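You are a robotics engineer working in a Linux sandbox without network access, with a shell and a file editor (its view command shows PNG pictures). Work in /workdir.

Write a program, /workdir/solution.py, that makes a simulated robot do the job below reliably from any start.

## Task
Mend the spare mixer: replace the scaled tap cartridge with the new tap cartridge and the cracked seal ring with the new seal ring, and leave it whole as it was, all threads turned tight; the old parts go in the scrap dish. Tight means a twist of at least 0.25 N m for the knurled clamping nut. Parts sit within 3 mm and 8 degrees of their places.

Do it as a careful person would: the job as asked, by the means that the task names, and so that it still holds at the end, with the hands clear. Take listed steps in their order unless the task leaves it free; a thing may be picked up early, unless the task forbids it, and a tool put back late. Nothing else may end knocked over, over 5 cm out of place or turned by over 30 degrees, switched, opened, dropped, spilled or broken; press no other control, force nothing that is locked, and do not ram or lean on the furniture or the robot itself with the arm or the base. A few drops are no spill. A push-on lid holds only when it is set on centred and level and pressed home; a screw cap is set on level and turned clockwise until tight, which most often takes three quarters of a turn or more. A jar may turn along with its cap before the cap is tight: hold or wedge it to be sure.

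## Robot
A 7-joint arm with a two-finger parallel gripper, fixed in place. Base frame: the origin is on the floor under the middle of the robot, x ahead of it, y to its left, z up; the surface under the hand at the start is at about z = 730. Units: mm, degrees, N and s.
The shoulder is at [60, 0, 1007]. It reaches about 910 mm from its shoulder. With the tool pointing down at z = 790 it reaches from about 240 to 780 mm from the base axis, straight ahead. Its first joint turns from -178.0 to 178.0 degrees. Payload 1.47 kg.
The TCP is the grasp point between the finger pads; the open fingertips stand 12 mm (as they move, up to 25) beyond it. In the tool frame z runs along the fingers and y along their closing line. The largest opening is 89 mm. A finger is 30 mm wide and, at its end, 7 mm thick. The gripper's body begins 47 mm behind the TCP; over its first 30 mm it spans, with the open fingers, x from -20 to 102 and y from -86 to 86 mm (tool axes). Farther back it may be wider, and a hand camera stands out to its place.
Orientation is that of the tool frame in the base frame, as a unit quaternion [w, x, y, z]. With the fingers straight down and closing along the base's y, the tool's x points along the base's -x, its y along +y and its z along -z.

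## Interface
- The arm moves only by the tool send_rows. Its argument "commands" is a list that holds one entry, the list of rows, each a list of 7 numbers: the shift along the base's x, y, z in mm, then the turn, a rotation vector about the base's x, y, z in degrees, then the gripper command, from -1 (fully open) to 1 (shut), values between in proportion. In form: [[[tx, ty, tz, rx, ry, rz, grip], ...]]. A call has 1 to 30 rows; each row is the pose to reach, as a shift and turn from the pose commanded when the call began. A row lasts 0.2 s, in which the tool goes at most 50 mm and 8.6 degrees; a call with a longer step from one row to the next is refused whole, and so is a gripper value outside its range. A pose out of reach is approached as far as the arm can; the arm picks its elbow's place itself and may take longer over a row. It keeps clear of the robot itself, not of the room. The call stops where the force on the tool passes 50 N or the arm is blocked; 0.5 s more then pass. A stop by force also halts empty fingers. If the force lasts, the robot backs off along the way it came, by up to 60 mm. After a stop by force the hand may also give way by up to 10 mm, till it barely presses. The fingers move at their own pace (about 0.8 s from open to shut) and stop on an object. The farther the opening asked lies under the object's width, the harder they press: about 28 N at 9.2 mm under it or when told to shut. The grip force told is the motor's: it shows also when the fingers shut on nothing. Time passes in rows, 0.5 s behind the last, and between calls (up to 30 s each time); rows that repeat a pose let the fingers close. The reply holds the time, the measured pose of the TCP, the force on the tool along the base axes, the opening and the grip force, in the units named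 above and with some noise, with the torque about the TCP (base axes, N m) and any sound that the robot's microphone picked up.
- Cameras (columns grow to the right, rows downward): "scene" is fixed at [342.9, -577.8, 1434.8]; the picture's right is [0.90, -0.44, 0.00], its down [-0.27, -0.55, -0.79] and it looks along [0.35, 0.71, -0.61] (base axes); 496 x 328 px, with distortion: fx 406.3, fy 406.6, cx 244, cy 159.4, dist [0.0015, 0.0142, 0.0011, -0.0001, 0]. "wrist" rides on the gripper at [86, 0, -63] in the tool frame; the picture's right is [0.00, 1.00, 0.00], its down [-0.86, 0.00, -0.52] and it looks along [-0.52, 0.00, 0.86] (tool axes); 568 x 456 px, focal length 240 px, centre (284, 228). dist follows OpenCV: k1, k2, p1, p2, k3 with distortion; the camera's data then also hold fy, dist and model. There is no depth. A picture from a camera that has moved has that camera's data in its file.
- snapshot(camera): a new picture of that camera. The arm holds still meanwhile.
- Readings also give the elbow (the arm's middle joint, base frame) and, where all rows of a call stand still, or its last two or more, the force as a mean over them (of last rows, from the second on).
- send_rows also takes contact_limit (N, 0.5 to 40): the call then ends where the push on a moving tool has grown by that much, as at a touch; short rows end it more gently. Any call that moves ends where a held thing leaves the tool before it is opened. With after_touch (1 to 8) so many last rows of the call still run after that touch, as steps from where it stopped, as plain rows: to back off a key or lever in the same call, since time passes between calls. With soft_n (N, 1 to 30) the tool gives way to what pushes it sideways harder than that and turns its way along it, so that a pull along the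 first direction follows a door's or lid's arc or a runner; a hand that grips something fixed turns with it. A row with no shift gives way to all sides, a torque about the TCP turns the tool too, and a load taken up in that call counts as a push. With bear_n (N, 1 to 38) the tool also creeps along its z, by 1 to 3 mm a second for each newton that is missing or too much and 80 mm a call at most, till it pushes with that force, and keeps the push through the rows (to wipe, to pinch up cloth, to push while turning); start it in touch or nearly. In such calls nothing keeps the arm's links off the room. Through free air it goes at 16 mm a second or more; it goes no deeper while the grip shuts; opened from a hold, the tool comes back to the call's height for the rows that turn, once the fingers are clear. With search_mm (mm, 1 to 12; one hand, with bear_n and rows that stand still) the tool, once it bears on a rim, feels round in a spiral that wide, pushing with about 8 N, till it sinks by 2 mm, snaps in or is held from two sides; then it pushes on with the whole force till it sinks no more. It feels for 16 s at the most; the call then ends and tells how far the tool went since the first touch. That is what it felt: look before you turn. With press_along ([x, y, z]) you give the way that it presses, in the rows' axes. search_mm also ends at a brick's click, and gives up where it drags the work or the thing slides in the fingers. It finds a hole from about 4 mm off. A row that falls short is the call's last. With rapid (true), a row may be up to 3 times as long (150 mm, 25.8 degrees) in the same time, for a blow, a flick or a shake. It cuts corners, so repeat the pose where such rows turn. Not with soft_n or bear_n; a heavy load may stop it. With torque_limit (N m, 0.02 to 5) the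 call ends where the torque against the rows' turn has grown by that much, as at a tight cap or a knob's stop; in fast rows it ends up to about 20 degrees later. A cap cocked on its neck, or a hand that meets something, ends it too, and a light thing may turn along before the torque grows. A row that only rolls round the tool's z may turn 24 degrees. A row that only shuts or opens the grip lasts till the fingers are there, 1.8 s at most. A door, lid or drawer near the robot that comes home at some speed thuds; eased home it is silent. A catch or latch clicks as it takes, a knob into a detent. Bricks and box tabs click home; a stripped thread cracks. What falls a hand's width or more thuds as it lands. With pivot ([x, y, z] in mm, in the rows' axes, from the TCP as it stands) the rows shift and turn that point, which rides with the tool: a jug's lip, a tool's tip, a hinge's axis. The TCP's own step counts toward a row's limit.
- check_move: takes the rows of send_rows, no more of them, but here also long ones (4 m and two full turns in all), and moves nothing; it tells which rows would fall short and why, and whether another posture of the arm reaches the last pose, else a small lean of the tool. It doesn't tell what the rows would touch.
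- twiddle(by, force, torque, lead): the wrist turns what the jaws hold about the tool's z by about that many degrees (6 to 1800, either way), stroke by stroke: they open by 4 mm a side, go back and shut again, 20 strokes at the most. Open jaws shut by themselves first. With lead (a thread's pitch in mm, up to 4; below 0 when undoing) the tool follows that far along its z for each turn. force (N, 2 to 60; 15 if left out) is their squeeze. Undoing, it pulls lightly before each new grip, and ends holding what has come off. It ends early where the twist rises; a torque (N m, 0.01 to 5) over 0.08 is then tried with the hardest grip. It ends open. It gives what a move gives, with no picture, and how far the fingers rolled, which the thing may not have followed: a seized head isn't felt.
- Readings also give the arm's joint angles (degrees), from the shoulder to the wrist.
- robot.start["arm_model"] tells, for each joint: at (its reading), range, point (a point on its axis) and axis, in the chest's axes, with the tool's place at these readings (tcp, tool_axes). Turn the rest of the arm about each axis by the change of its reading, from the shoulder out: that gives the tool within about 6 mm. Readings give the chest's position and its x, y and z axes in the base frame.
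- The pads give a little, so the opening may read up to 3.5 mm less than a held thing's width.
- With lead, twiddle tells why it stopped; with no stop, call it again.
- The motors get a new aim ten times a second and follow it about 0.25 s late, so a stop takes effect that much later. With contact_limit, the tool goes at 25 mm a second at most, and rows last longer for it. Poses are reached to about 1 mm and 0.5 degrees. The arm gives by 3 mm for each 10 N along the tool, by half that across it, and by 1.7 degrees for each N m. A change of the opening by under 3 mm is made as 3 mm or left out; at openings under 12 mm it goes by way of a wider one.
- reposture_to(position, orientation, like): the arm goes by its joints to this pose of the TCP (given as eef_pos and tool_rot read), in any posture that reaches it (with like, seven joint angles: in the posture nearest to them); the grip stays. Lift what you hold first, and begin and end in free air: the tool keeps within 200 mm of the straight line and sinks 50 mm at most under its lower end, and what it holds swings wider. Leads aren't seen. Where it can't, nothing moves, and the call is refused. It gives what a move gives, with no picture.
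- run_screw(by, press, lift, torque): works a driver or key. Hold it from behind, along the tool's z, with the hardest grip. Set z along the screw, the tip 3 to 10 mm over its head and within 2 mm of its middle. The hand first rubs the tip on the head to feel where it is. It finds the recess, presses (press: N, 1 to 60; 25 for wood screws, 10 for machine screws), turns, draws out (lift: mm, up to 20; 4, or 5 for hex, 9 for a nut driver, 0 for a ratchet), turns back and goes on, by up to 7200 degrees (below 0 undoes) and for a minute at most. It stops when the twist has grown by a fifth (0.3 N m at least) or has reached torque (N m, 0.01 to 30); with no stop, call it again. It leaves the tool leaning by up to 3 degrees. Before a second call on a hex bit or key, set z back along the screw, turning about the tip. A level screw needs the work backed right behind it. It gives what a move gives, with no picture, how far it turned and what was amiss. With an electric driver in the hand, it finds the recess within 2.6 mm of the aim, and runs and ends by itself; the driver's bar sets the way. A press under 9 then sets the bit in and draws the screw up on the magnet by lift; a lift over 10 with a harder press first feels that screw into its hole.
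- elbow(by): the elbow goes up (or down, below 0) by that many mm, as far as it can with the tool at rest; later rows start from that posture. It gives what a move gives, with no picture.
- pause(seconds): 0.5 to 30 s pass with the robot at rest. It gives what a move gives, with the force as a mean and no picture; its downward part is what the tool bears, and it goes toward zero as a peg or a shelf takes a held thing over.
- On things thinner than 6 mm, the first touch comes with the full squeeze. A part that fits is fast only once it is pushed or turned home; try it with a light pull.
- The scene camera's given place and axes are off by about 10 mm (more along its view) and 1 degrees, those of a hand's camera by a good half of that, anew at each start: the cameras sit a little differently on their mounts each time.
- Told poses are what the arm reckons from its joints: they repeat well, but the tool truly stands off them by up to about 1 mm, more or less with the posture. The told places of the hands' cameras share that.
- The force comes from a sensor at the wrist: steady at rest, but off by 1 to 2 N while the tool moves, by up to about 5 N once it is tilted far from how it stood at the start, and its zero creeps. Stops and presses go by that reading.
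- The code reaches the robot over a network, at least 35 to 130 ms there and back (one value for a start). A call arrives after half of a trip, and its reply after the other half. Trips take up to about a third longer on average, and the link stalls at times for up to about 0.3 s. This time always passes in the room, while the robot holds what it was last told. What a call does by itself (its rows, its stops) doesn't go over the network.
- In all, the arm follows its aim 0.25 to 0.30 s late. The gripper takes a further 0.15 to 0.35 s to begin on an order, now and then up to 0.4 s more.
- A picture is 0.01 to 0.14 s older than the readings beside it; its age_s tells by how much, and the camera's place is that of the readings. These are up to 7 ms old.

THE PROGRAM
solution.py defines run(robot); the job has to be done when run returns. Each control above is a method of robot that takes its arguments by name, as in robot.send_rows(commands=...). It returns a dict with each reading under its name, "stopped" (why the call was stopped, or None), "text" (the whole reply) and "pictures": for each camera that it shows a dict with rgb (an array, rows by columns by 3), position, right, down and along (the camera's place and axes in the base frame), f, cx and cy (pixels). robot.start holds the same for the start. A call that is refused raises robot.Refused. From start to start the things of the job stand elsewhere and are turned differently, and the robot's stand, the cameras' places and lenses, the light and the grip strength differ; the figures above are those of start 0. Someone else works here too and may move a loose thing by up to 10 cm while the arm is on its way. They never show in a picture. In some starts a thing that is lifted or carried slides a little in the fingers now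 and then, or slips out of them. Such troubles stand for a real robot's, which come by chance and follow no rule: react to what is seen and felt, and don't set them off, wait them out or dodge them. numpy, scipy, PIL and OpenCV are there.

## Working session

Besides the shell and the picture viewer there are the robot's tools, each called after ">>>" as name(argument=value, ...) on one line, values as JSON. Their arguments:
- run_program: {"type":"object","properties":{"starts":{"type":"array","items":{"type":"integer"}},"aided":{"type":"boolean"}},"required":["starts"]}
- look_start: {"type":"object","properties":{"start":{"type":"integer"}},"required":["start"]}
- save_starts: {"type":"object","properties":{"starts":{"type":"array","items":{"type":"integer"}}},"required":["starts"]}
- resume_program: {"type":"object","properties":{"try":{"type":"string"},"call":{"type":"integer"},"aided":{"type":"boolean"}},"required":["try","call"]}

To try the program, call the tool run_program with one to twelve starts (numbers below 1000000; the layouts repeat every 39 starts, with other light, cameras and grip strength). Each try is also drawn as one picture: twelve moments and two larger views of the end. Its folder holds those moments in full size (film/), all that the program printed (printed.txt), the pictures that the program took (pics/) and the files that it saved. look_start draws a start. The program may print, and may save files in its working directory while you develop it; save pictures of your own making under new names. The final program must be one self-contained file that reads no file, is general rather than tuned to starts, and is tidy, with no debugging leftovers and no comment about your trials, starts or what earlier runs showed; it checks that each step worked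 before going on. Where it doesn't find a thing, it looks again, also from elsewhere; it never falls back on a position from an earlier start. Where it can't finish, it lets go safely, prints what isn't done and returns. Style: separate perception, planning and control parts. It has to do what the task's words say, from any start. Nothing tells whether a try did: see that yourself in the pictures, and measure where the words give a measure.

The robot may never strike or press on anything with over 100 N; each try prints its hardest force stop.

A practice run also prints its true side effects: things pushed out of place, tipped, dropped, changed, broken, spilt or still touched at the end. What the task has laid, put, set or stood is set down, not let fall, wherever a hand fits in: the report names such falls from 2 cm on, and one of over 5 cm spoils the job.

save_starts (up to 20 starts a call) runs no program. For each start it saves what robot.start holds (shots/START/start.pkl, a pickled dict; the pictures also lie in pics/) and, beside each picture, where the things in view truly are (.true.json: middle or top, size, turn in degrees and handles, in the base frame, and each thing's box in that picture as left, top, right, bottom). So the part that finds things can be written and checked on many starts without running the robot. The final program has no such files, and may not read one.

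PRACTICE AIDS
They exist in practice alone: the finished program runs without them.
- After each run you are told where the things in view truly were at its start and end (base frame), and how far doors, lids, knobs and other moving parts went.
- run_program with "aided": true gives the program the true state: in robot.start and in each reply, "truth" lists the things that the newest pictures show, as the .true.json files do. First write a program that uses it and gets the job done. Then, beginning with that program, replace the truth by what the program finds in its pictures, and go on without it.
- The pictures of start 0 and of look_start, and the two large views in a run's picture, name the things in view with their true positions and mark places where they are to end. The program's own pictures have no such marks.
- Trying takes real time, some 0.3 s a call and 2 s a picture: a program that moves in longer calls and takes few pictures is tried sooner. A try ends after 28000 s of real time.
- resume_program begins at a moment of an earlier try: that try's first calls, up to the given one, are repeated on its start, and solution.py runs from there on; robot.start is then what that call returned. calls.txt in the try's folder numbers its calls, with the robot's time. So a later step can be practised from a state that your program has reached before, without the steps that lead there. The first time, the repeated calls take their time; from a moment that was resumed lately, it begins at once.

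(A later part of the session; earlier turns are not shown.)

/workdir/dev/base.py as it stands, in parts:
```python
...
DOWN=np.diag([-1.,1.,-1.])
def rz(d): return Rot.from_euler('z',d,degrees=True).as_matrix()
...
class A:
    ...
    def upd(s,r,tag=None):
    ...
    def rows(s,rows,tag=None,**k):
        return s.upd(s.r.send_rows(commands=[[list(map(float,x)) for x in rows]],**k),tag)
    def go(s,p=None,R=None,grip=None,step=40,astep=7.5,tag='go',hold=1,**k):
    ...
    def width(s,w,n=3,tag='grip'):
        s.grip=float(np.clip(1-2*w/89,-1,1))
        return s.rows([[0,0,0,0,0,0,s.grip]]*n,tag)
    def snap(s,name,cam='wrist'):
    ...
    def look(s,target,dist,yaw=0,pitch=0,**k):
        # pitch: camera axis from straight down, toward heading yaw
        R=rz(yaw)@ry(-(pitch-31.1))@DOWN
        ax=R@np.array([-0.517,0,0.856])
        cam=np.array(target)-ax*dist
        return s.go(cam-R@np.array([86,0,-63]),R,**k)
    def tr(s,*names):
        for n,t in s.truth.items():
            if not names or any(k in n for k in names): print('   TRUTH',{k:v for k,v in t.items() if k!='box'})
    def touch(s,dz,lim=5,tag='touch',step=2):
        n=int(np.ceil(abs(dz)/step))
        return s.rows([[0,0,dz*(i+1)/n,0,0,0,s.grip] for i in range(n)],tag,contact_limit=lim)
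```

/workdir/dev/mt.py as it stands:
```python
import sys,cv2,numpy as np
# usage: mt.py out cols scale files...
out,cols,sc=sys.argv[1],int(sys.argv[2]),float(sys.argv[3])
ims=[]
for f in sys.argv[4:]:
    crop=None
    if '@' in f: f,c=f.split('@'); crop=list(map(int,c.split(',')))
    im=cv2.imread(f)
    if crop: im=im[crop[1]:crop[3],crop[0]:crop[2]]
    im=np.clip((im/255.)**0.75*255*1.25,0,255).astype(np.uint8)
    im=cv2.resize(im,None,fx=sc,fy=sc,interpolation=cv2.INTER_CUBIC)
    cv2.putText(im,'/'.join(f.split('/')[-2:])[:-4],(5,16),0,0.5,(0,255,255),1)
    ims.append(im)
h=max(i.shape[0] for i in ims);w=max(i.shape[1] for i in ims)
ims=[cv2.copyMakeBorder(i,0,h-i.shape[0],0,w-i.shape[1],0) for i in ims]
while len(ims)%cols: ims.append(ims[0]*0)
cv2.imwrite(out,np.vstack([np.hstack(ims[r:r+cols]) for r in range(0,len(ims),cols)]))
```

View /workdir/tmp/b.png

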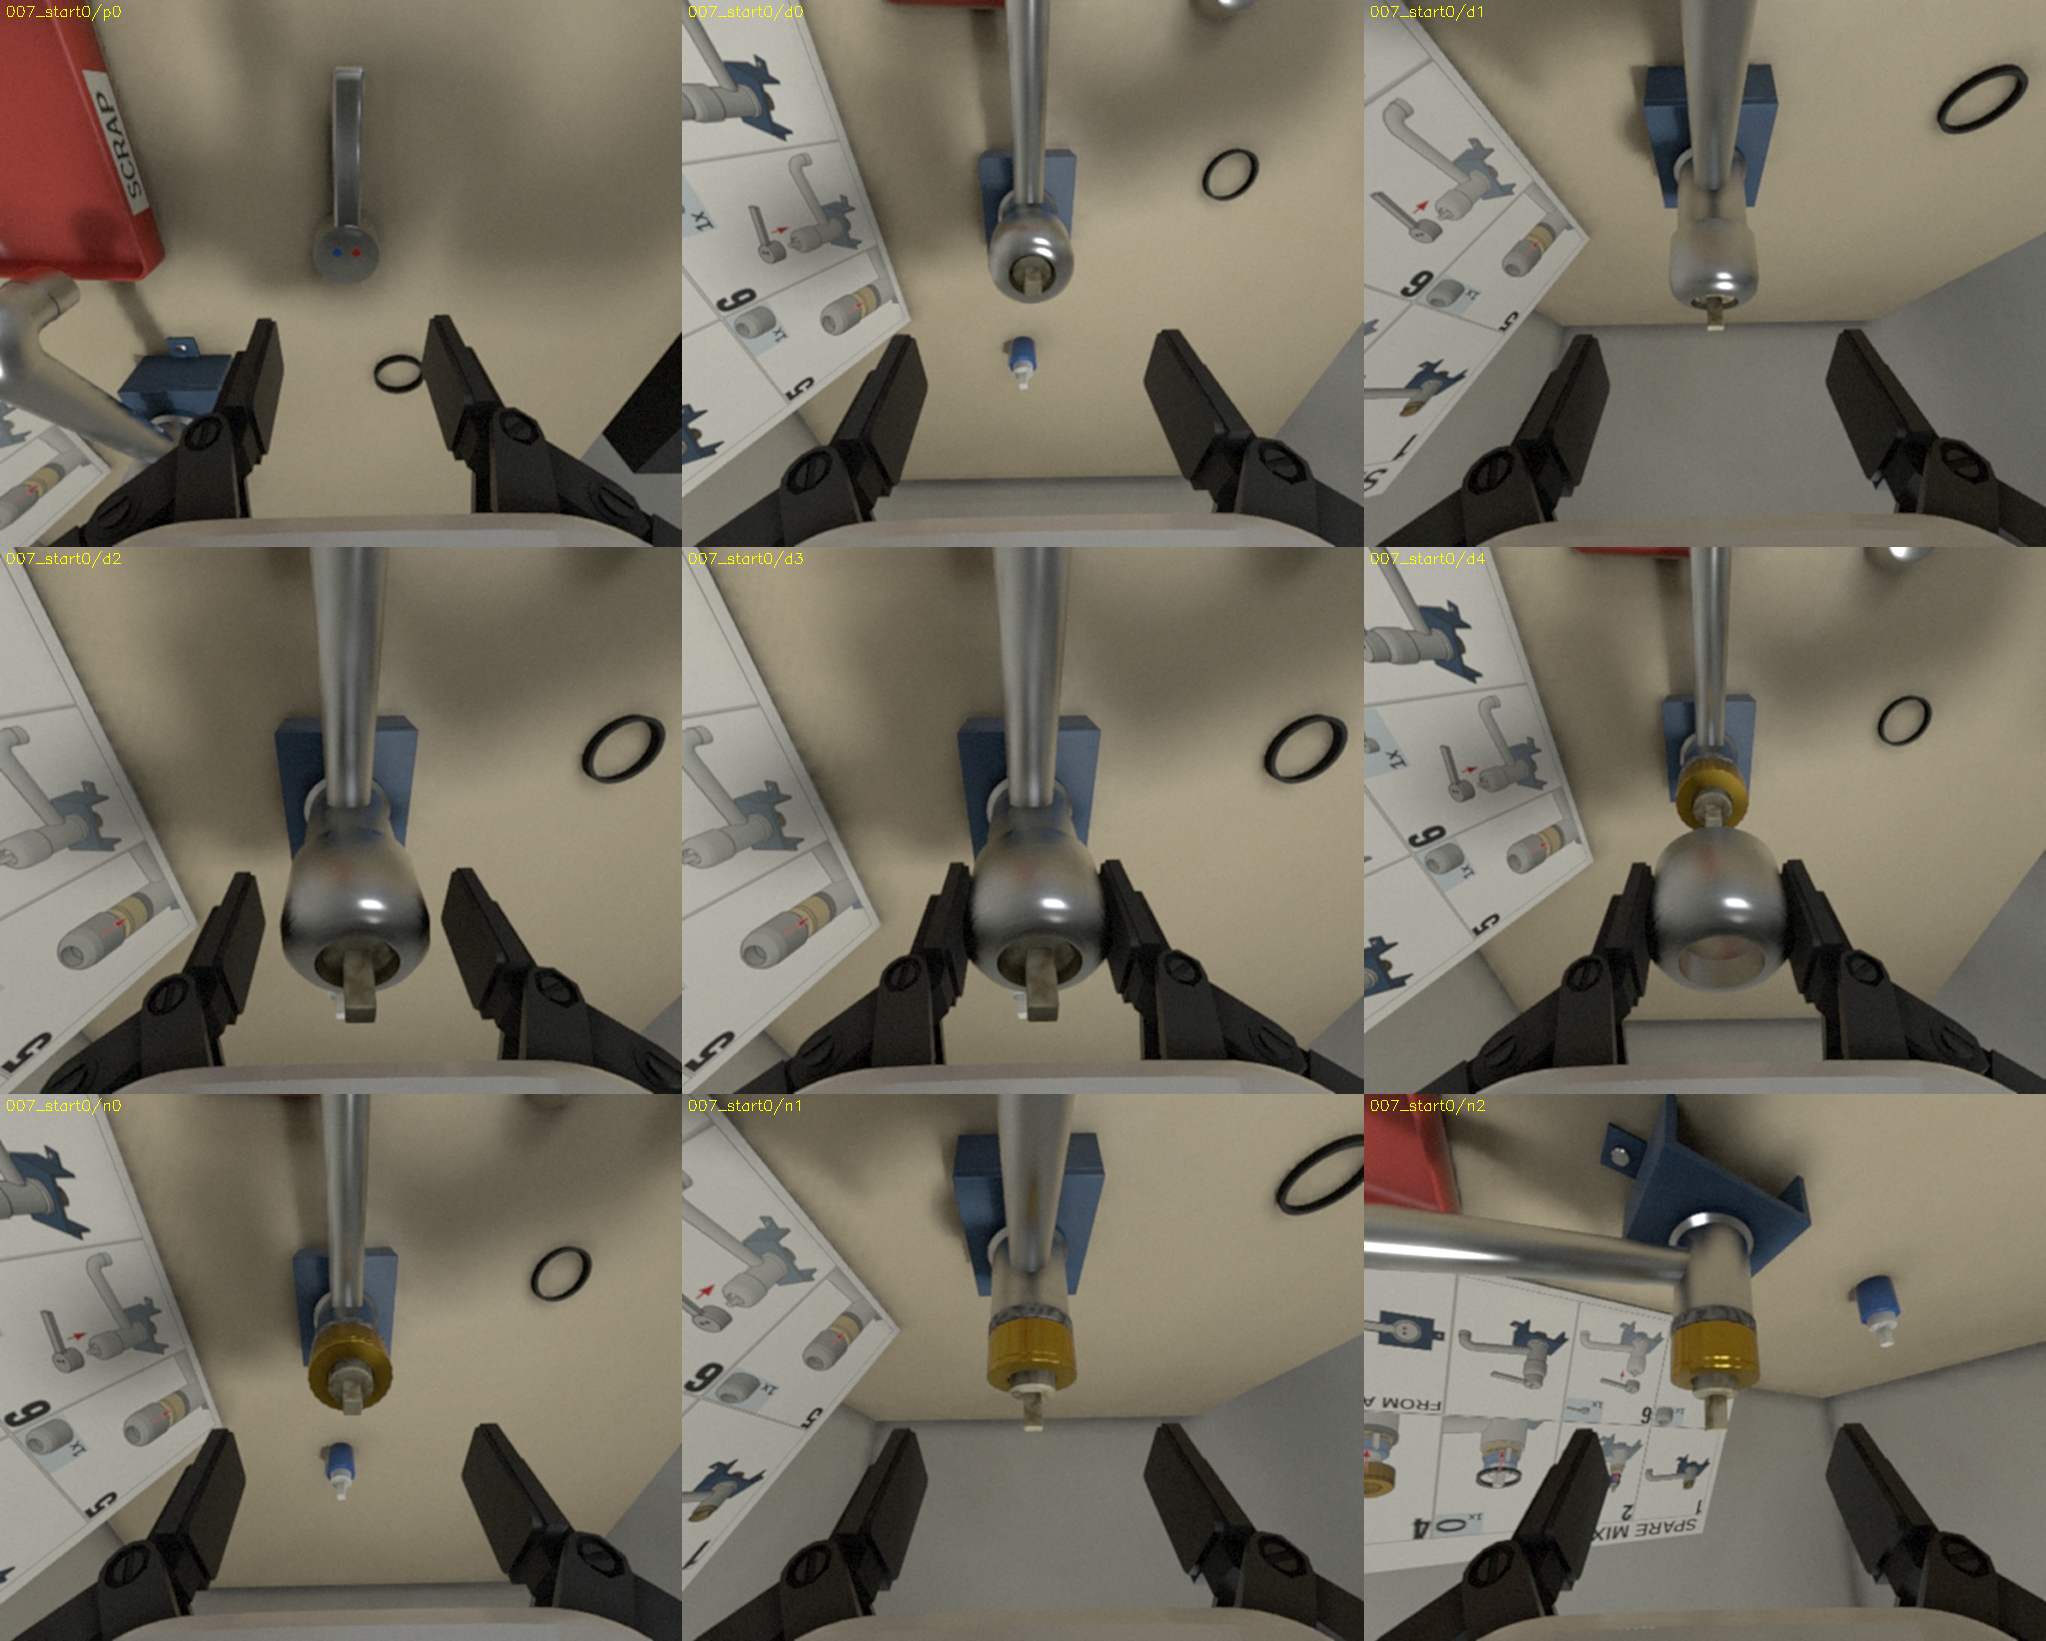

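```bash
cd /workdir; cat > dev/e4.py <<'E'
def run(robot):
    a=A(robot,-1)
    m=np.array([665,58,854.])
    R=rz(90)@DOWN
    a.width(66)
    a.go([m[0],m[1],868],R); a.go([m[0],m[1],868],R); a.snap('n0')
    a.width(0); a.snap('n1')
    for k in range(10):
        r=a.upd(robot.twiddle(by=-180,force=30,torque=1.5,lead=-1.5),'tw'); a.snap(f'n{k+2}'); a.tr('nut')
        if r['gripper_force']>5: break
    a.grip=1
E
cat dev/base.py dev/e4.py > solution.py
```

```text
(no output)
```

>>> resume_program(try="runs/007_start0", call=86, aided=true)

```text
start 0: the program ran to its end; ended at 372 s after 26 calls; force stops 0; side effects: none; picture: runs/008_start0/film.png
truly, at the start (base frame, mm): new tap cartridge middle [674.0, 258.0, 764.0], turned 98.0 degrees; new seal ring middle [471.0, 36.0, 734.0], turned 53.0 degrees; dome cover middle [665.0, 58.0, 854.0], turned -90.0 degrees; tap handle middle [665.0, 19.0, 889.0], turned -90.0 degrees; scrap dish top [706.0, -168.0, 734.0], turned -92.0 degrees
truly, at the end (base frame, mm): new tap cartridge middle [674.0, 258.0, 764.0], turned 98.0 degrees; new seal ring middle [471.0, 36.0, 734.0], turned 53.0 degrees; knurled clamping nut middle [665.0, 58.0, 857.0], turned 169.0 degrees; dome cover middle [401.0, -100.0, 750.0], turned -90.0 degrees; tap handle middle [520.0, -140.0, 743.0], turned -90.0 degrees; scaled tap cartridge middle [664.0, 58.0, 856.0], turned -90.0 degrees; cracked seal ring middle [665.0, 58.0, 836.0], turned -90.0 degrees; scrap dish top [706.0, -168.0, 734.0], turned -92.0 degrees; tap leaflet middle [921.0, 2.0, 863.0], turned -87.0 degrees; scrap dish middle [706.0, -168.0, 744.0], turned -92.0 degrees
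0, 23.0], 'yaw': 90.0, 'tilt': 0, 'foot_top_z': [843.0, 866.0]}
[tw] t=211.9 p=[664.6  58.5 871.9] yaw=-89.5 F=[0.2, 0.0, 0.2] T=[0.01, 0.04, -0.01] w=70.1 g=0.1 j7=-72.4 stop=None
     mean force: [0.31, -0.15, 0.18] | fingers rolled: -180.0 | strokes: 3
   TRUTH {'name': 'knurled clamping nut', 'centre': [665.0, 58.0, 855.0], 'size': [46.0, 46.0, 23.0], 'yaw': -90.0, 'tilt': 0, 'foot_top_z': [844.0, 867.0]}
[tw] t=234.3 p=[664.7  58.6 872.4] yaw=-89.4 F=[0.2, 0.0, 0.1] T=[0.0, 0.04, -0.01] w=70.1 g=0.1 j7=-74.3 stop=None
     mean force: [0.07, 0.0, -0.12] | fingers rolled: -180.0 | strokes: 3
   TRUTH {'name': 'knurled clamping nut', 'centre': [665.0, 58.0, 856.0], 'size': [46.0, 46.0, 23.0], 'yaw': 90.0, 'tilt': 0, 'foot_top_z': [844.0, 868.0]}
[tw] t=256.6 p=[664.7  58.  873.7] yaw=-89.5 F=[0.4, 0.2, 0.0] T=[-0.04, 0.09, 0.0] w=70.1 g=0.3 j7=-75.4 stop=None
     mean force: [0.4, 0.19, -0.08] | fingers rolled: -180.0 | strokes: 3
   TRUTH {'name': 'knurled clamping nut', 'centre': [665.0, 58.0, 857.0], 'size': [46.0, 46.0, 23.0], 'yaw': -90.0, 'tilt': 0, 'foot_top_z': [845.0, 868.0]}
[tw] t=279.3 p=[664.8  58.6 873.9] yaw=-89.0 F=[0.2, 0.0, 0.3] T=[0.01, 0.06, -0.01] w=70.1 g=0.1 j7=-76.6 stop=None
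     mean force: [0.36, -0.05, 0.21] | fingers rolled: -180.0 | strokes: 3
   TRUTH {'name': 'knurled clamping nut', 'centre': [665.0, 58.0, 857.0], 'size': [46.0, 46.0, 23.0], 'yaw': 91.0, 'tilt': 0, 'foot_top_z': [845.0, 868.0]}
[tw] t=314.4 p=[664.8  57.6 875.8] yaw=-91.0 F=[0.4, -0.3, 0.2] T=[0.05, 0.07, -0.02] w=69.6 g=0.2 j7=-75.6 stop=None
     mean force: [0.41, -0.09, 0.06] | fingers rolled: -180.0 | strokes: 5
   TRUTH {'name': 'knurled clamping nut', 'centre': [665.0, 58.0, 857.0], 'size': [46.0, 46.0, 23.0], 'yaw': 94.0, 'tilt': 0, 'foot_top_z': [845.0, 868.0]}
[tw] t=349.7 p=[664.9  58.6 876.3] yaw=-92.8 F=[0.4, 0.0, 0.4] T=[0.01, 0.06, -0.01] w=70.8 g=0.1 j7=-74.3 stop=None
     mean force: [0.15, 0.04, 0.18] | fingers rolled: -180.0 | strokes: 5
   TRUTH {'name': 'knurled clamping nut', 'centre': [665.0, 58.0, 857.0], 'size': [46.0, 46.0, 23.0], 'yaw': 167.0, 'tilt': 0, 'foot_top_z': [845.0, 868.0]}
[tw] t=371.8 p=[664.7  58.3 877.9] yaw=-93.9 F=[0.2, 0.1, 0.2] T=[-0.01, 0.05, -0.02] w=70.8 g=0.0 j7=-73.7 stop=None
     mean force: [0.07, 0.04, 0.19] | fingers rolled: -180.0 | strokes: 3
   TRUTH {'name': 'knurled clamping nut', 'centre': [665.0, 58.0, 857.0], 'size': [46.0, 46.0, 23.0], 'yaw': 169.0, 'tilt': 0, 'foot_top_z': [845.0, 868.0]}
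```

```bash
cd /workdir; R=runs/008_start0; head -18 $R/printed.txt | cut -c1-170; cat $R/calls.txt | tail -27; python3 dev/mt.py tmp/b.png 4 0.9 $R/n{0,1,2,3,4,5,6,7,8,9,10,11}.png
```

```text
[grip] t=130.7 p=[665.1  58.  929.2] yaw=89.8 F=[0.1, -0.1, 0.0] T=[0.01, 0.02, 0.0] w=66.0 g=0.1 j7=105.7 stop=None
     mean force: [0.15, -0.08, -0.08]
[go] t=132.0 p=[664.8  58.2 868. ] yaw=89.8 F=[0.0, -0.3, -0.1] T=[0.05, 0.01, -0.01] w=66.0 g=0.0 j7=107.0 stop=None
[go] t=133.0 p=[665.8  58.3 868.2] yaw=90.3 F=[0.2, -0.1, -0.1] T=[0.01, 0.04, 0.0] w=66.0 g=0.0 j7=106.3 stop=None
[grip] t=134.9 p=[664.7  58.4 868.2] yaw=90.3 F=[-3.2, 1.2, -0.1] T=[-0.09, -0.46, -0.03] w=46.3 g=28.0 j7=106.3 stop=None
     mean force: [-1.89, 0.14, 0.75]
[tw] t=145.8 p=[664.7  58.4 868.7] yaw=-89.8 F=[0.1, -0.2, -0.1] T=[0.02, 0.01, -0.01] w=70.1 g=0.1 j7=-62.3 stop=None
     mean force: [0.06, -0.28, -0.15] | fingers rolled: -180.0 | strokes: 2
   TRUTH {'name': 'knurled clamping nut', 'centre': [665.0, 58.0, 853.0], 'size': [46.0, 46.0, 23.0], 'yaw': 90.0, 'tilt': 0, 'foot_top_z': [841.0, 865.0]}
[tw] t=167.7 p=[664.6  58.1 870. ] yaw=-90.0 F=[0.2, -0.2, 0.0] T=[0.03, 0.05, 0.0] w=70.1 g=0.0 j7=-66.4 stop=None
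     mean force: [0.27, -0.16, 0.14] | fingers rolled: -180.0 | strokes: 3
   TRUTH {'name': 'knurled clamping nut', 'centre': [665.0, 58.0, 854.0], 'size': [46.0, 46.0, 23.0], 'yaw': -90.0, 'tilt': 0, 'foot_top_z': [842.0, 865.0]}
[tw] t=189.9 p=[664.5  58.9 870.7] yaw=-89.7 F=[0.3, 0.0, -0.1] T=[0.0, 0.07, 0.0] w=70.1 g=0.1 j7=-69.7 stop=None
     mean force: [0.34, -0.03, -0.1] | fingers rolled: -180.0 | strokes: 3
   TRUTH {'name': 'knurled clamping nut', 'centre': [665.0, 58.0, 855.0], 'size': [46.0, 46.0, 23.0], 'yaw': 90.0, 'tilt': 0, 'foot_top_z': [843.0, 866.0]}
[tw] t=211.9 p=[664.6  58.5 871.9] yaw=-89.5 F=[0.2, 0.0, 0.2] T=[0.01, 0.04, -0.01] w=70.1 g=0.1 j7=-72.4 stop=None
     mean force: [0.31, -0.15, 0.18] | fingers rolled: -180.0 | strokes: 3
   TRUTH {'name': 'knurled clamping nut', 'centre': [665.0, 58.0, 855.0], 'size': [46.0, 46.0, 23.0], 'yaw': -90.0, 'tilt': 0, 'foot_top_z': [844.0, 867.0]}
86 129.1 s send_rows
87 130.7 s send_rows
88 132.0 s send_rows
89 133.0 s send_rows
90 133.1 s snapshot
91 134.9 s send_rows
92 135.0 s snapshot
93 145.8 s twiddle
94 145.8 s snapshot
95 167.7 s twiddle
96 167.8 s snapshot
97 189.9 s twiddle
98 190.0 s snapshot
99 211.9 s twiddle
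100 212.0 s snapshot
101 234.3 s twiddle
102 234.4 s snapshot
103 256.6 s twiddle
104 256.7 s snapshot
105 279.3 s twiddle
106 279.4 s snapshot
107 314.4 s twiddle
108 314.4 s snapshot
109 349.7 s twiddle
110 349.8 s snapshot
111 371.8 s twiddle
112 371.9 s snapshot
```

View /workdir/tmp/b.png

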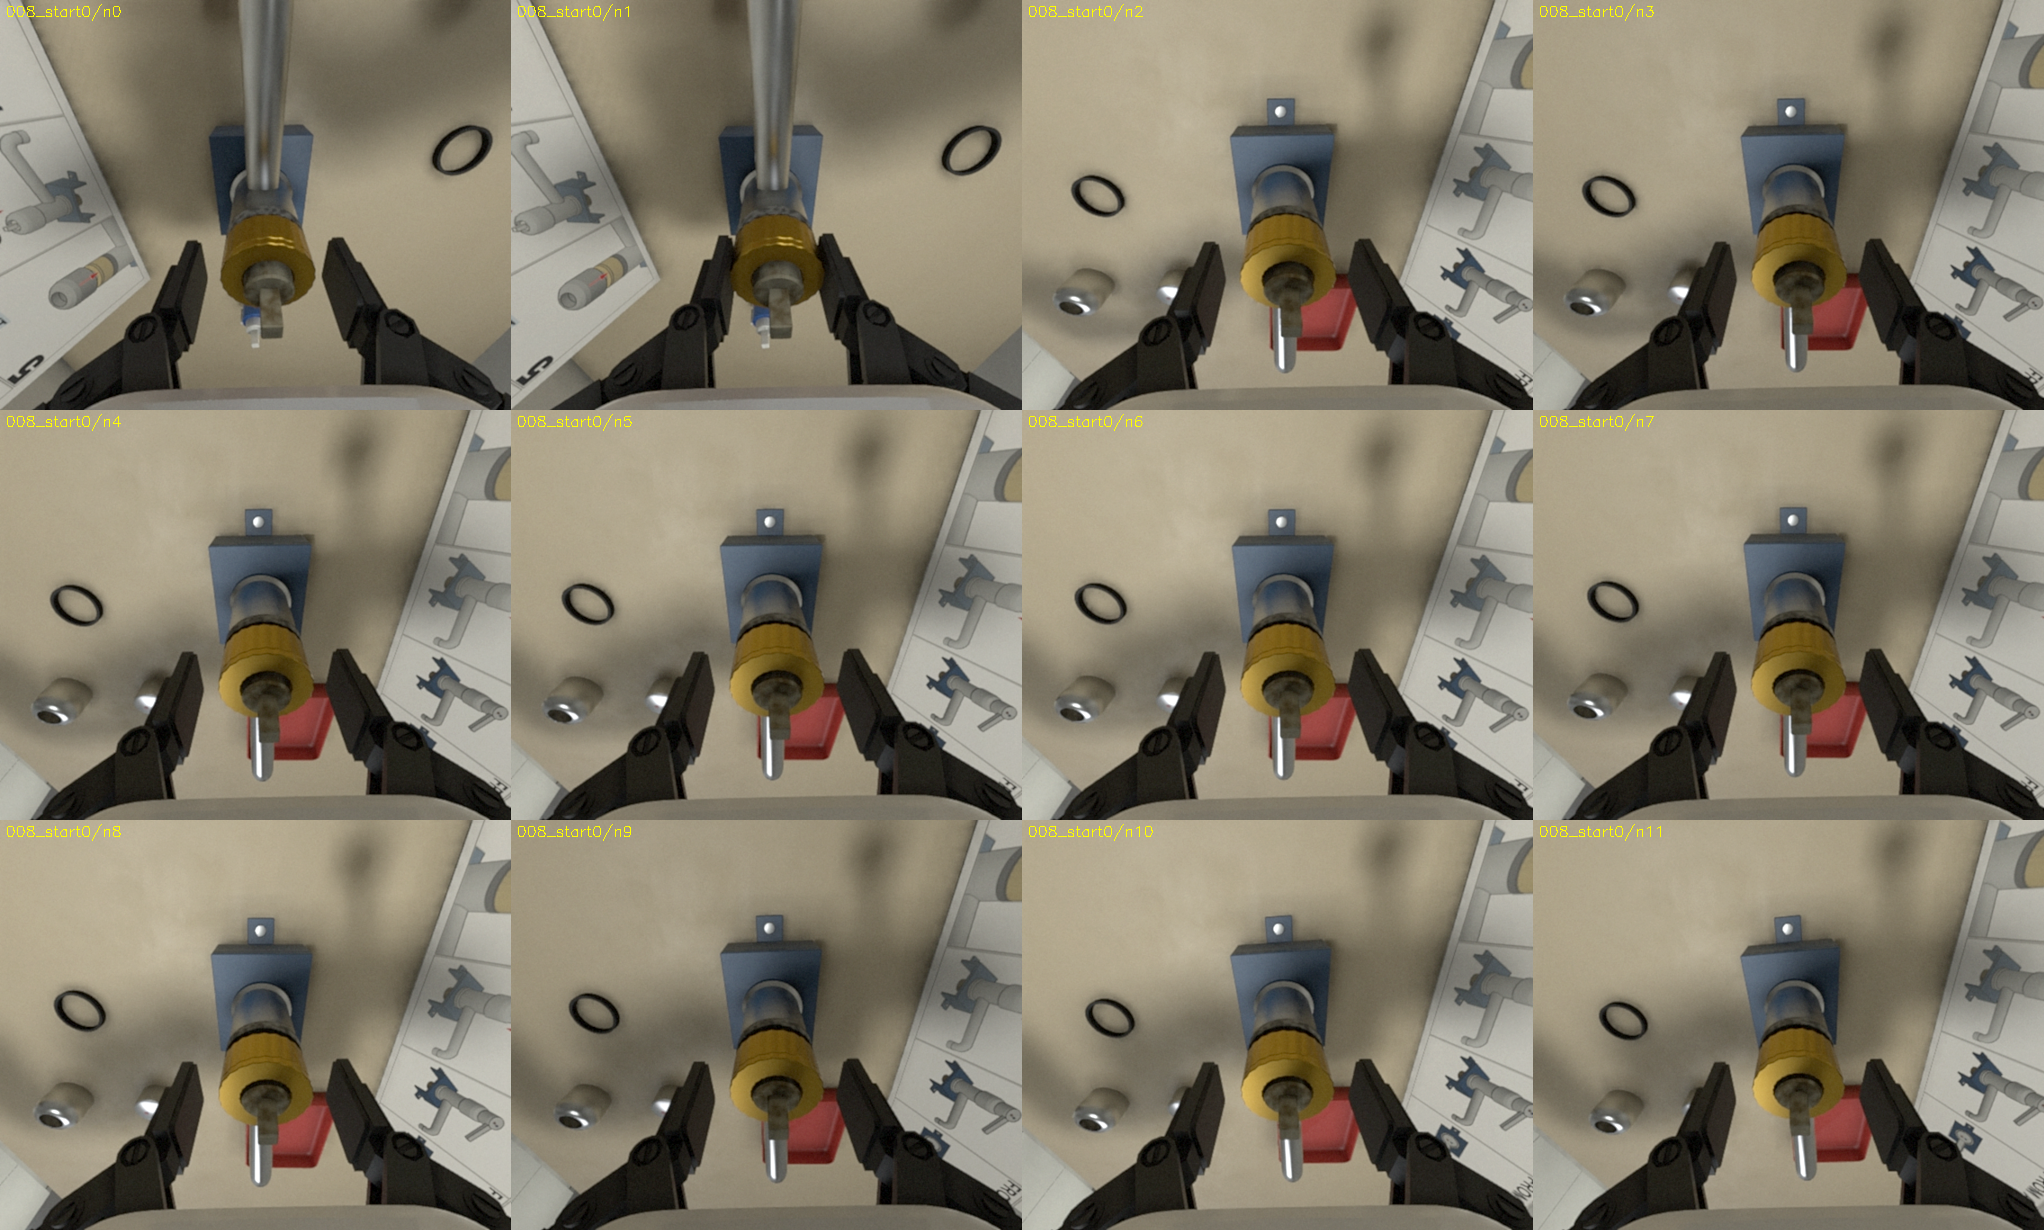

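```bash
cd /workdir; cat > dev/e5.py <<'E'
def run(robot):
    a=A(robot,-0.5)
    m=np.array([665,58,854.])
    R=rz(-90)@DOWN
    a.go([m[0],m[1],872],R); a.width(0)
    for i in range(4):
        a.rows([[0,0,1,0,0,0,1],[0,0,2,0,0,0,1]],'pull')
    a.go([m[0],m[1],950],R); a.snap('n0')
    a.go([500,180,950],R)
    a.go([500,180,765],R); a.touch(-20,3)
    a.width(66); a.go([500,180,850],R); a.snap('p0')
    a.go([500,180,950],R); a.width(89)
    a.go([m[0],m[1],920],R); a.snap('r0')
    a.look(m,140,-90,65); a.snap('r1'); a.tr('crack','scaled')
    a.look(m,140,-30,70); a.snap('r2')
    a.go([m[0],m[1],950],R)
    a.width(66)
    a.go([m[0],m[1],856.5],R); a.snap('r3')
    a.width(44); a.snap('r4')
    for i in range(6):
        a.rows([[0,0,1,0,0,0,a.grip],[0,0,2,0,0,0,a.grip]],'pull')
    a.snap('r5')
    a.go([m[0],m[1],950],R); a.snap('r6'); a.tr('crack','scaled')
E
cat dev/base.py dev/e5.py > solution.py
```

```text
(no output)
```

>>> resume_program(try="runs/008_start0", call=105, aided=true)

```text
start 0: the program ran to its end; ended at 322 s after 37 calls; force stops 0; side effects: none; picture: runs/009_start0/film.png
truly, at the start (base frame, mm): new tap cartridge middle [674.0, 258.0, 764.0], turned 98.0 degrees; new seal ring middle [471.0, 36.0, 734.0], turned 53.0 degrees; dome cover middle [665.0, 58.0, 854.0], turned -90.0 degrees; tap handle middle [665.0, 19.0, 889.0], turned -90.0 degrees; scrap dish top [706.0, -168.0, 734.0], turned -92.0 degrees
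truly, at the end (base frame, mm): new tap cartridge middle [674.0, 258.0, 764.0], turned 98.0 degrees; new seal ring middle [471.0, 36.0, 734.0], turned 53.0 degrees; knurled clamping nut middle [502.0, 180.0, 742.0], turned 91.0 degrees; dome cover middle [401.0, -100.0, 750.0], turned -90.0 degrees; tap handle middle [520.0, -140.0, 743.0], turned -90.0 degrees; scaled tap cartridge middle [664.0, 58.0, 856.0], turned -90.0 degrees; cracked seal ring middle [661.0, 59.0, 855.0], turned -101.0 degrees; scrap dish top [706.0, -168.0, 734.0], turned -92.0 degrees; tap leaflet middle [921.0, 2.0, 863.0], turned -87.0 degrees; scrap dish middle [706.0, -168.0, 744.0], turned -92.0 degrees
0.3, 0.0, -0.1] T=[0.0, 0.07, 0.0] w=88.8 g=0.0 j7=-77.3 stop=None
[go] t=304.6 p=[664.4  78.5 909.2] yaw=-89.7 F=[-0.3, -0.4, 0.3] T=[0.08, -0.03, 0.02] w=88.8 g=0.1 j7=-58.2 stop=None
   TRUTH {'name': 'scaled tap cartridge', 'centre': [664.0, 58.0, 856.0], 'size': [35.0, 37.0, 68.0], 'yaw': -90.0, 'tilt': 0, 'foot_top_z': [822.0, 890.0]}
   TRUTH {'name': 'cracked seal ring', 'centre': [665.0, 58.0, 836.0], 'size': [47.0, 47.0, 8.0], 'yaw': -90.0, 'tilt': 0, 'foot_top_z': [832.0, 840.0]}
[go] t=307.1 p=[643.9  70.4 907.5] yaw=-30.1 F=[-0.3, -0.1, -0.1] T=[0.0, -0.04, 0.01] w=88.8 g=0.0 j7=-87.9 stop=None
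[go] t=310.0 p=[664.9  58.  950.1] yaw=-90.0 F=[0.0, -0.1, 0.1] T=[0.02, 0.0, 0.0] w=88.8 g=0.0 j7=-79.0 stop=None
[grip] t=311.6 p=[664.8  58.2 950.1] yaw=-90.0 F=[0.1, -0.1, 0.1] T=[0.03, 0.03, -0.01] w=66.0 g=0.0 j7=-79.0 stop=None
     mean force: [0.09, -0.15, 0.13]
[go] t=313.1 p=[664.8  58.3 855.9] yaw=-90.0 F=[0.3, -0.2, -0.1] T=[0.05, 0.07, -0.01] w=66.0 g=0.0 j7=-77.8 stop=None
[grip] t=314.8 p=[664.8  58.3 856.2] yaw=-90.0 F=[0.1, -0.4, 0.5] T=[0.08, 0.08, -0.02] w=47.3 g=8.1 j7=-77.8 stop=None
     mean force: [0.04, -0.28, 0.32]
[pull] t=315.9 p=[664.8  58.1 858.3] yaw=-90.0 F=[-0.1, -0.1, -0.1] T=[0.02, 0.0, -0.02] w=47.3 g=8.1 j7=-77.9 stop=None
[pull] t=316.9 p=[665.   58.  859.9] yaw=-90.0 F=[-0.2, -0.4, 0.0] T=[0.06, -0.01, -0.02] w=47.3 g=7.4 j7=-77.9 stop=None
[pull] t=318.0 p=[664.5  58.1 861.8] yaw=-90.0 F=[0.2, -0.3, -0.1] T=[0.05, 0.05, -0.02] w=47.3 g=8.1 j7=-78.0 stop=None
[pull] t=319.0 p=[664.7  58.1 864.5] yaw=-90.0 F=[0.3, -0.1, 0.0] T=[0.01, 0.07, -0.01] w=47.3 g=7.8 j7=-78.0 stop=None
[pull] t=320.1 p=[664.6  57.9 866. ] yaw=-90.0 F=[0.6, -0.1, 0.2] T=[0.02, 0.12, -0.02] w=47.3 g=7.5 j7=-78.0 stop=None
[pull] t=321.1 p=[664.7  57.8 867.4] yaw=-90.0 F=[0.4, -0.1, 0.0] T=[0.01, 0.08, -0.01] w=47.3 g=7.7 j7=-78.1 stop=None
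[go] t=322.4 p=[665.1  58.2 950.2] yaw=-90.0 F=[0.1, -0.3, -0.5] T=[0.05, 0.03, -0.01] w=43.9 g=0.1 j7=-79.2 stop=stopped in row 4: the held thing left the tool; the commanded pose is now the measured one
     stopped in row 4: the held thing left the tool; the commanded pose is now the measured one
   TRUTH {'name': 'scaled tap cartridge', 'centre': [664.0, 58.0, 856.0], 'size': [35.0, 37.0, 68.0], 'yaw': -90.0, 'tilt': 0, 'foot_top_z': [822.0, 890.0]}
   TRUTH {'name': 'cracked seal ring', 'centre': [661.0, 59.0, 855.0], 'size': [47.0, 47.0, 8.0], 'yaw': -101.0, 'tilt': 31, 'foot_top_z': [837.0, 872.0]}
```

```bash
cd /workdir; R=runs/009_start0; head -22 $R/printed.txt | cut -c1-150; tail -37 $R/calls.txt | tr '\n' ';'; python3 dev/mt.py tmp/b.png 3 1.2 $R/{n0,p0,r0,r1,r2,r3,r4,r5,r6}.png
```

```text
[go] t=280.4 p=[664.4  58.2 872.5] yaw=-90.0 F=[-0.1, -0.2, 0.0] T=[0.02, 0.01, -0.02] w=67.2 g=0.1 j7=-75.7 stop=None
[grip] t=282.8 p=[664.7  58.1 872.5] yaw=-90.0 F=[0.1, 0.0, 0.1] T=[0.01, 0.01, 0.0] w=46.3 g=27.4 j7=-75.8 stop=None
     mean force: [0.2, -0.07, 0.13]
[pull] t=283.8 p=[664.7  58.1 872.5] yaw=-90.0 F=[0.6, 0.0, -2.1] T=[0.03, -0.02, 0.0] w=46.3 g=27.9 j7=-75.8 stop=None
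[pull] t=284.8 p=[665.3  58.3 875.7] yaw=-90.0 F=[0.5, -0.1, -1.0] T=[0.01, 0.09, -0.02] w=46.3 g=27.3 j7=-75.8 stop=None
[pull] t=285.9 p=[665.3  58.2 877.5] yaw=-90.0 F=[0.0, -0.1, -1.2] T=[0.02, 0.02, -0.01] w=46.3 g=27.8 j7=-75.9 stop=None
[pull] t=286.9 p=[665.2  58.2 879.9] yaw=-90.0 F=[0.4, -0.3, -0.9] T=[0.05, 0.07, -0.01] w=46.3 g=27.9 j7=-75.9 stop=None
[go] t=288.1 p=[664.3  57.9 950.6] yaw=-90.0 F=[0.1, 0.0, -1.0] T=[0.01, 0.03, -0.01] w=46.3 g=27.4 j7=-77.3 stop=None
[go] t=290.3 p=[499.7 180.  949.3] yaw=-90.0 F=[0.0, -0.1, -0.8] T=[0.02, 0.02, -0.01] w=46.3 g=27.5 j7=-66.6 stop=None
[go] t=292.2 p=[500.  180.4 764.8] yaw=-90.0 F=[0.2, -0.2, -0.8] T=[0.03, 0.06, -0.01] w=46.3 g=27.5 j7=-55.1 stop=None
[touch] t=294.1 p=[501.3 180.5 757.3] yaw=-90.2 F=[0.3, -0.1, 0.1] T=[0.06, 0.03, -0.02] w=46.3 g=27.5 j7=-54.4 stop=stopped in row 7: the force on th
     stopped in row 7: the force on the tool changed by as much as was asked; the commanded pose now lies on the row's line, as far along as the tool 
[grip] t=295.8 p=[500.4 180.4 757.4] yaw=-90.2 F=[0.1, -0.2, 0.3] T=[0.02, 0.03, 0.0] w=66.0 g=0.1 j7=-54.4 stop=None
     mean force: [0.09, -0.19, 0.26]
[go] t=297.3 p=[500.3 179.4 850.2] yaw=-89.6 F=[0.1, -0.5, -0.3] T=[0.07, 0.03, 0.0] w=66.0 g=0.1 j7=-62.2 stop=None
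[go] t=298.8 p=[500.1 180.5 950.5] yaw=-90.2 F=[0.0, -0.1, 0.1] T=[0.01, 0.02, -0.02] w=66.0 g=0.1 j7=-66.6 stop=None
[grip] t=300.5 p=[500.1 180.5 950.4] yaw=-90.2 F=[0.0, 0.0, 0.0] T=[0.01, 0.03, -0.02] w=88.8 g=0.1 j7=-66.6 stop=None
     mean force: [0.03, -0.09, 0.06]
[go] t=302.6 p=[665.   57.8 918.8] yaw=-90.2 F=[0.3, 0.0, -0.1] T=[0.0, 0.07, 0.0] w=88.8 g=0.0 j7=-77.3 stop=None
[go] t=304.6 p=[664.4  78.5 909.2] yaw=-89.7 F=[-0.3, -0.4, 0.3] T=[0.08, -0.03, 0.02] w=88.8 g=0.1 j7=-58.2 stop=None
   TRUTH {'name': 'scaled tap cartridge', 'centre': [664.0, 58.0, 856.0], 'size': [35.0, 37.0, 68.0], 'yaw': -90.0, 'tilt': 0, 'foot_top_z': [822.0, 8
   TRUTH {'name': 'cracked seal ring', 'centre': [665.0, 58.0, 836.0], 'size': [47.0, 47.0, 8.0], 'yaw': -90.0, 'tilt': 0, 'foot_top_z': [832.0, 840.0
106 280.4 s send_rows;107 282.8 s send_rows;108 283.8 s send_rows;109 284.8 s send_rows;110 285.9 s send_rows;111 286.9 s send_rows;112 288.1 s send_rows;113 288.2 s snapshot;114 290.3 s send_rows;115 292.2 s send_rows;116 294.1 s send_rows;117 295.8 s send_rows;118 297.3 s send_rows;119 297.4 s snapshot;120 298.8 s send_rows;121 300.5 s send_rows;122 302.6 s send_rows;123 302.7 s snapshot;124 304.6 s send_rows;125 304.6 s snapshot;126 307.1 s send_rows;127 307.1 s snapshot;128 310.0 s send_rows;129 311.6 s send_rows;130 313.1 s send_rows;131 313.1 s snapshot;132 314.8 s send_rows;133 314.9 s snapshot;134 315.9 s send_rows;135 316.9 s send_rows;136 318.0 s send_rows;137 319.0 s send_rows;138 320.1 s send_rows;139 321.1 s send_rows;140 321.1 s snapshot;141 322.4 s send_rows;142 322.4 s snapshot;
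```

View /workdir/tmp/b.png

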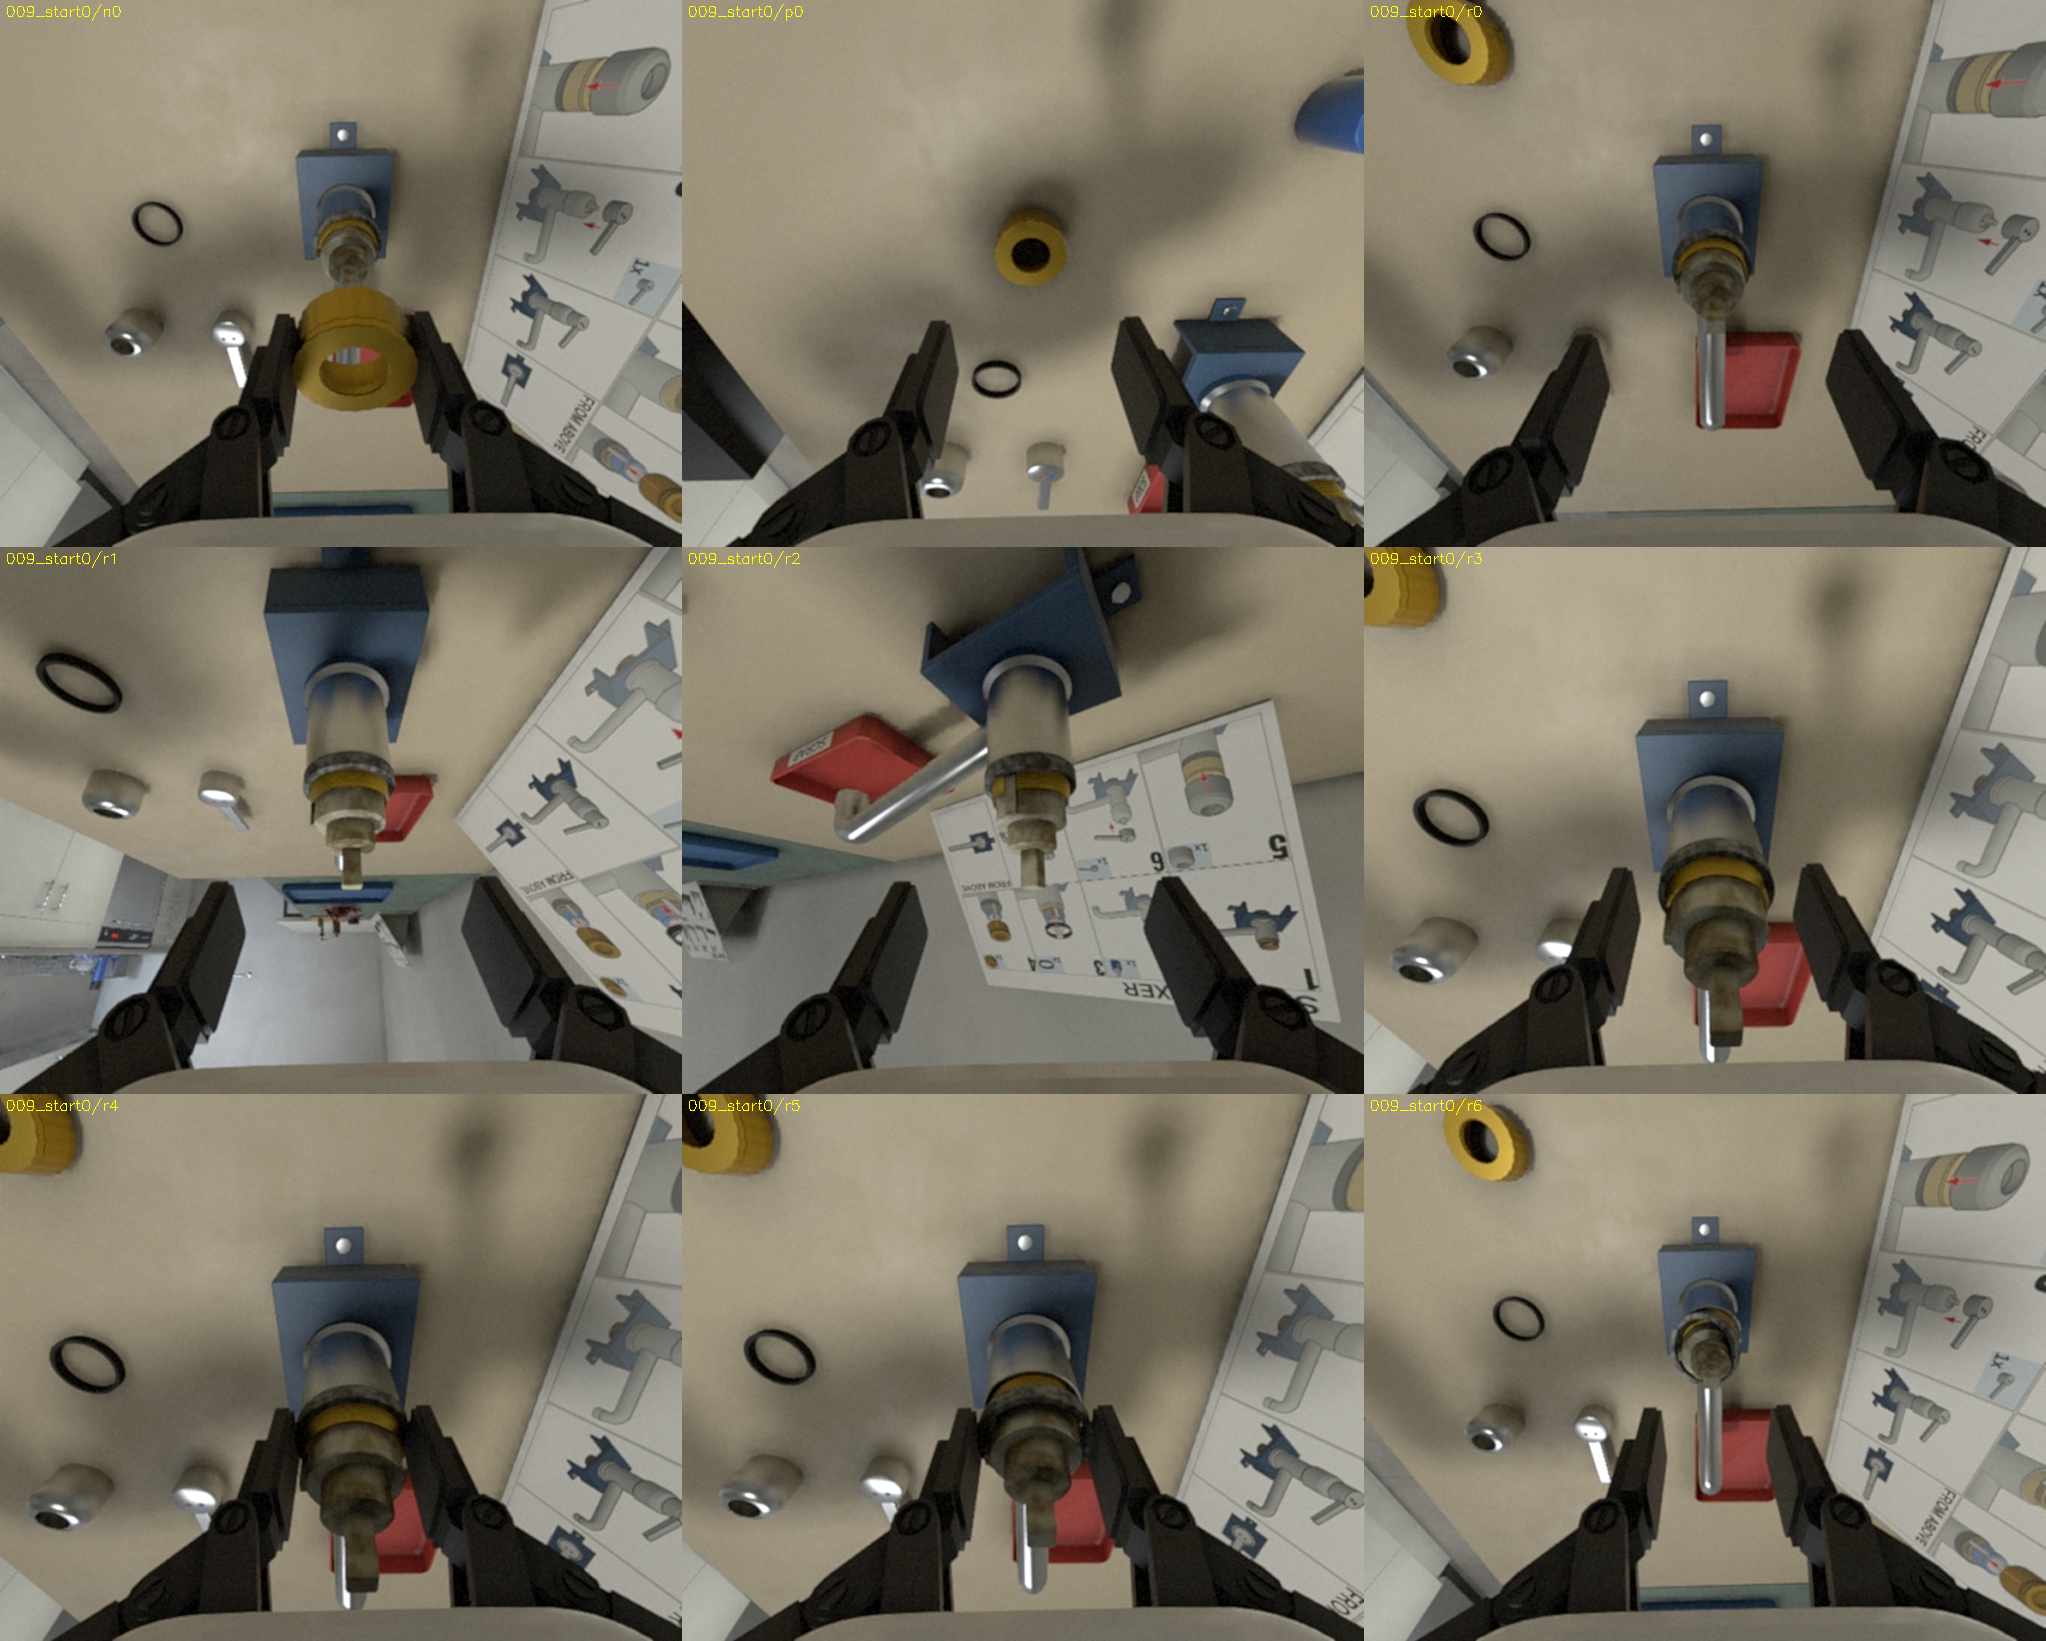

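```bash
cd /workdir; cat > dev/e6.py <<'E'
def run(robot):
    a=A(robot,-0.5)
    m=np.array([665,58,854.])
    R=rz(-90)@DOWN
    for w in [44,40,36,0]:
        a.width(w)
    a.snap('r4')
    for i in range(8):
        a.rows([[0,0,2.5,0,0,0,a.grip],[0,0,5,0,0,0,a.grip]],'pull')
    a.snap('r5')
    a.go([m[0],m[1],950],R,step=15); a.snap('r6'); a.tr('crack','scaled')
    a.go([720,-205,950],R)
    a.go([720,-205,775],R);a.touch(-25,3); a.width(60); a.go([720,-205,950],R); a.snap('s0')
    a.go([m[0],m[1],950],R)
    a.width(50)
    R=rz(0)@DOWN
    a.go([m[0],m[1],874],rz(-90)@DOWN); a.snap('c0')
    a.width(0); a.snap('c1')
    for i in range(8):
        a.rows([[0,0,1.5,0,0,0,a.grip],[0,0,3,0,0,0,a.grip]],'pull')
    a.go([m[0],m[1],950],step=15); a.snap('c2'); a.tr('crack','scaled')
E
cat dev/base.py dev/e6.py > solution.py
```

```text
(no output)
```

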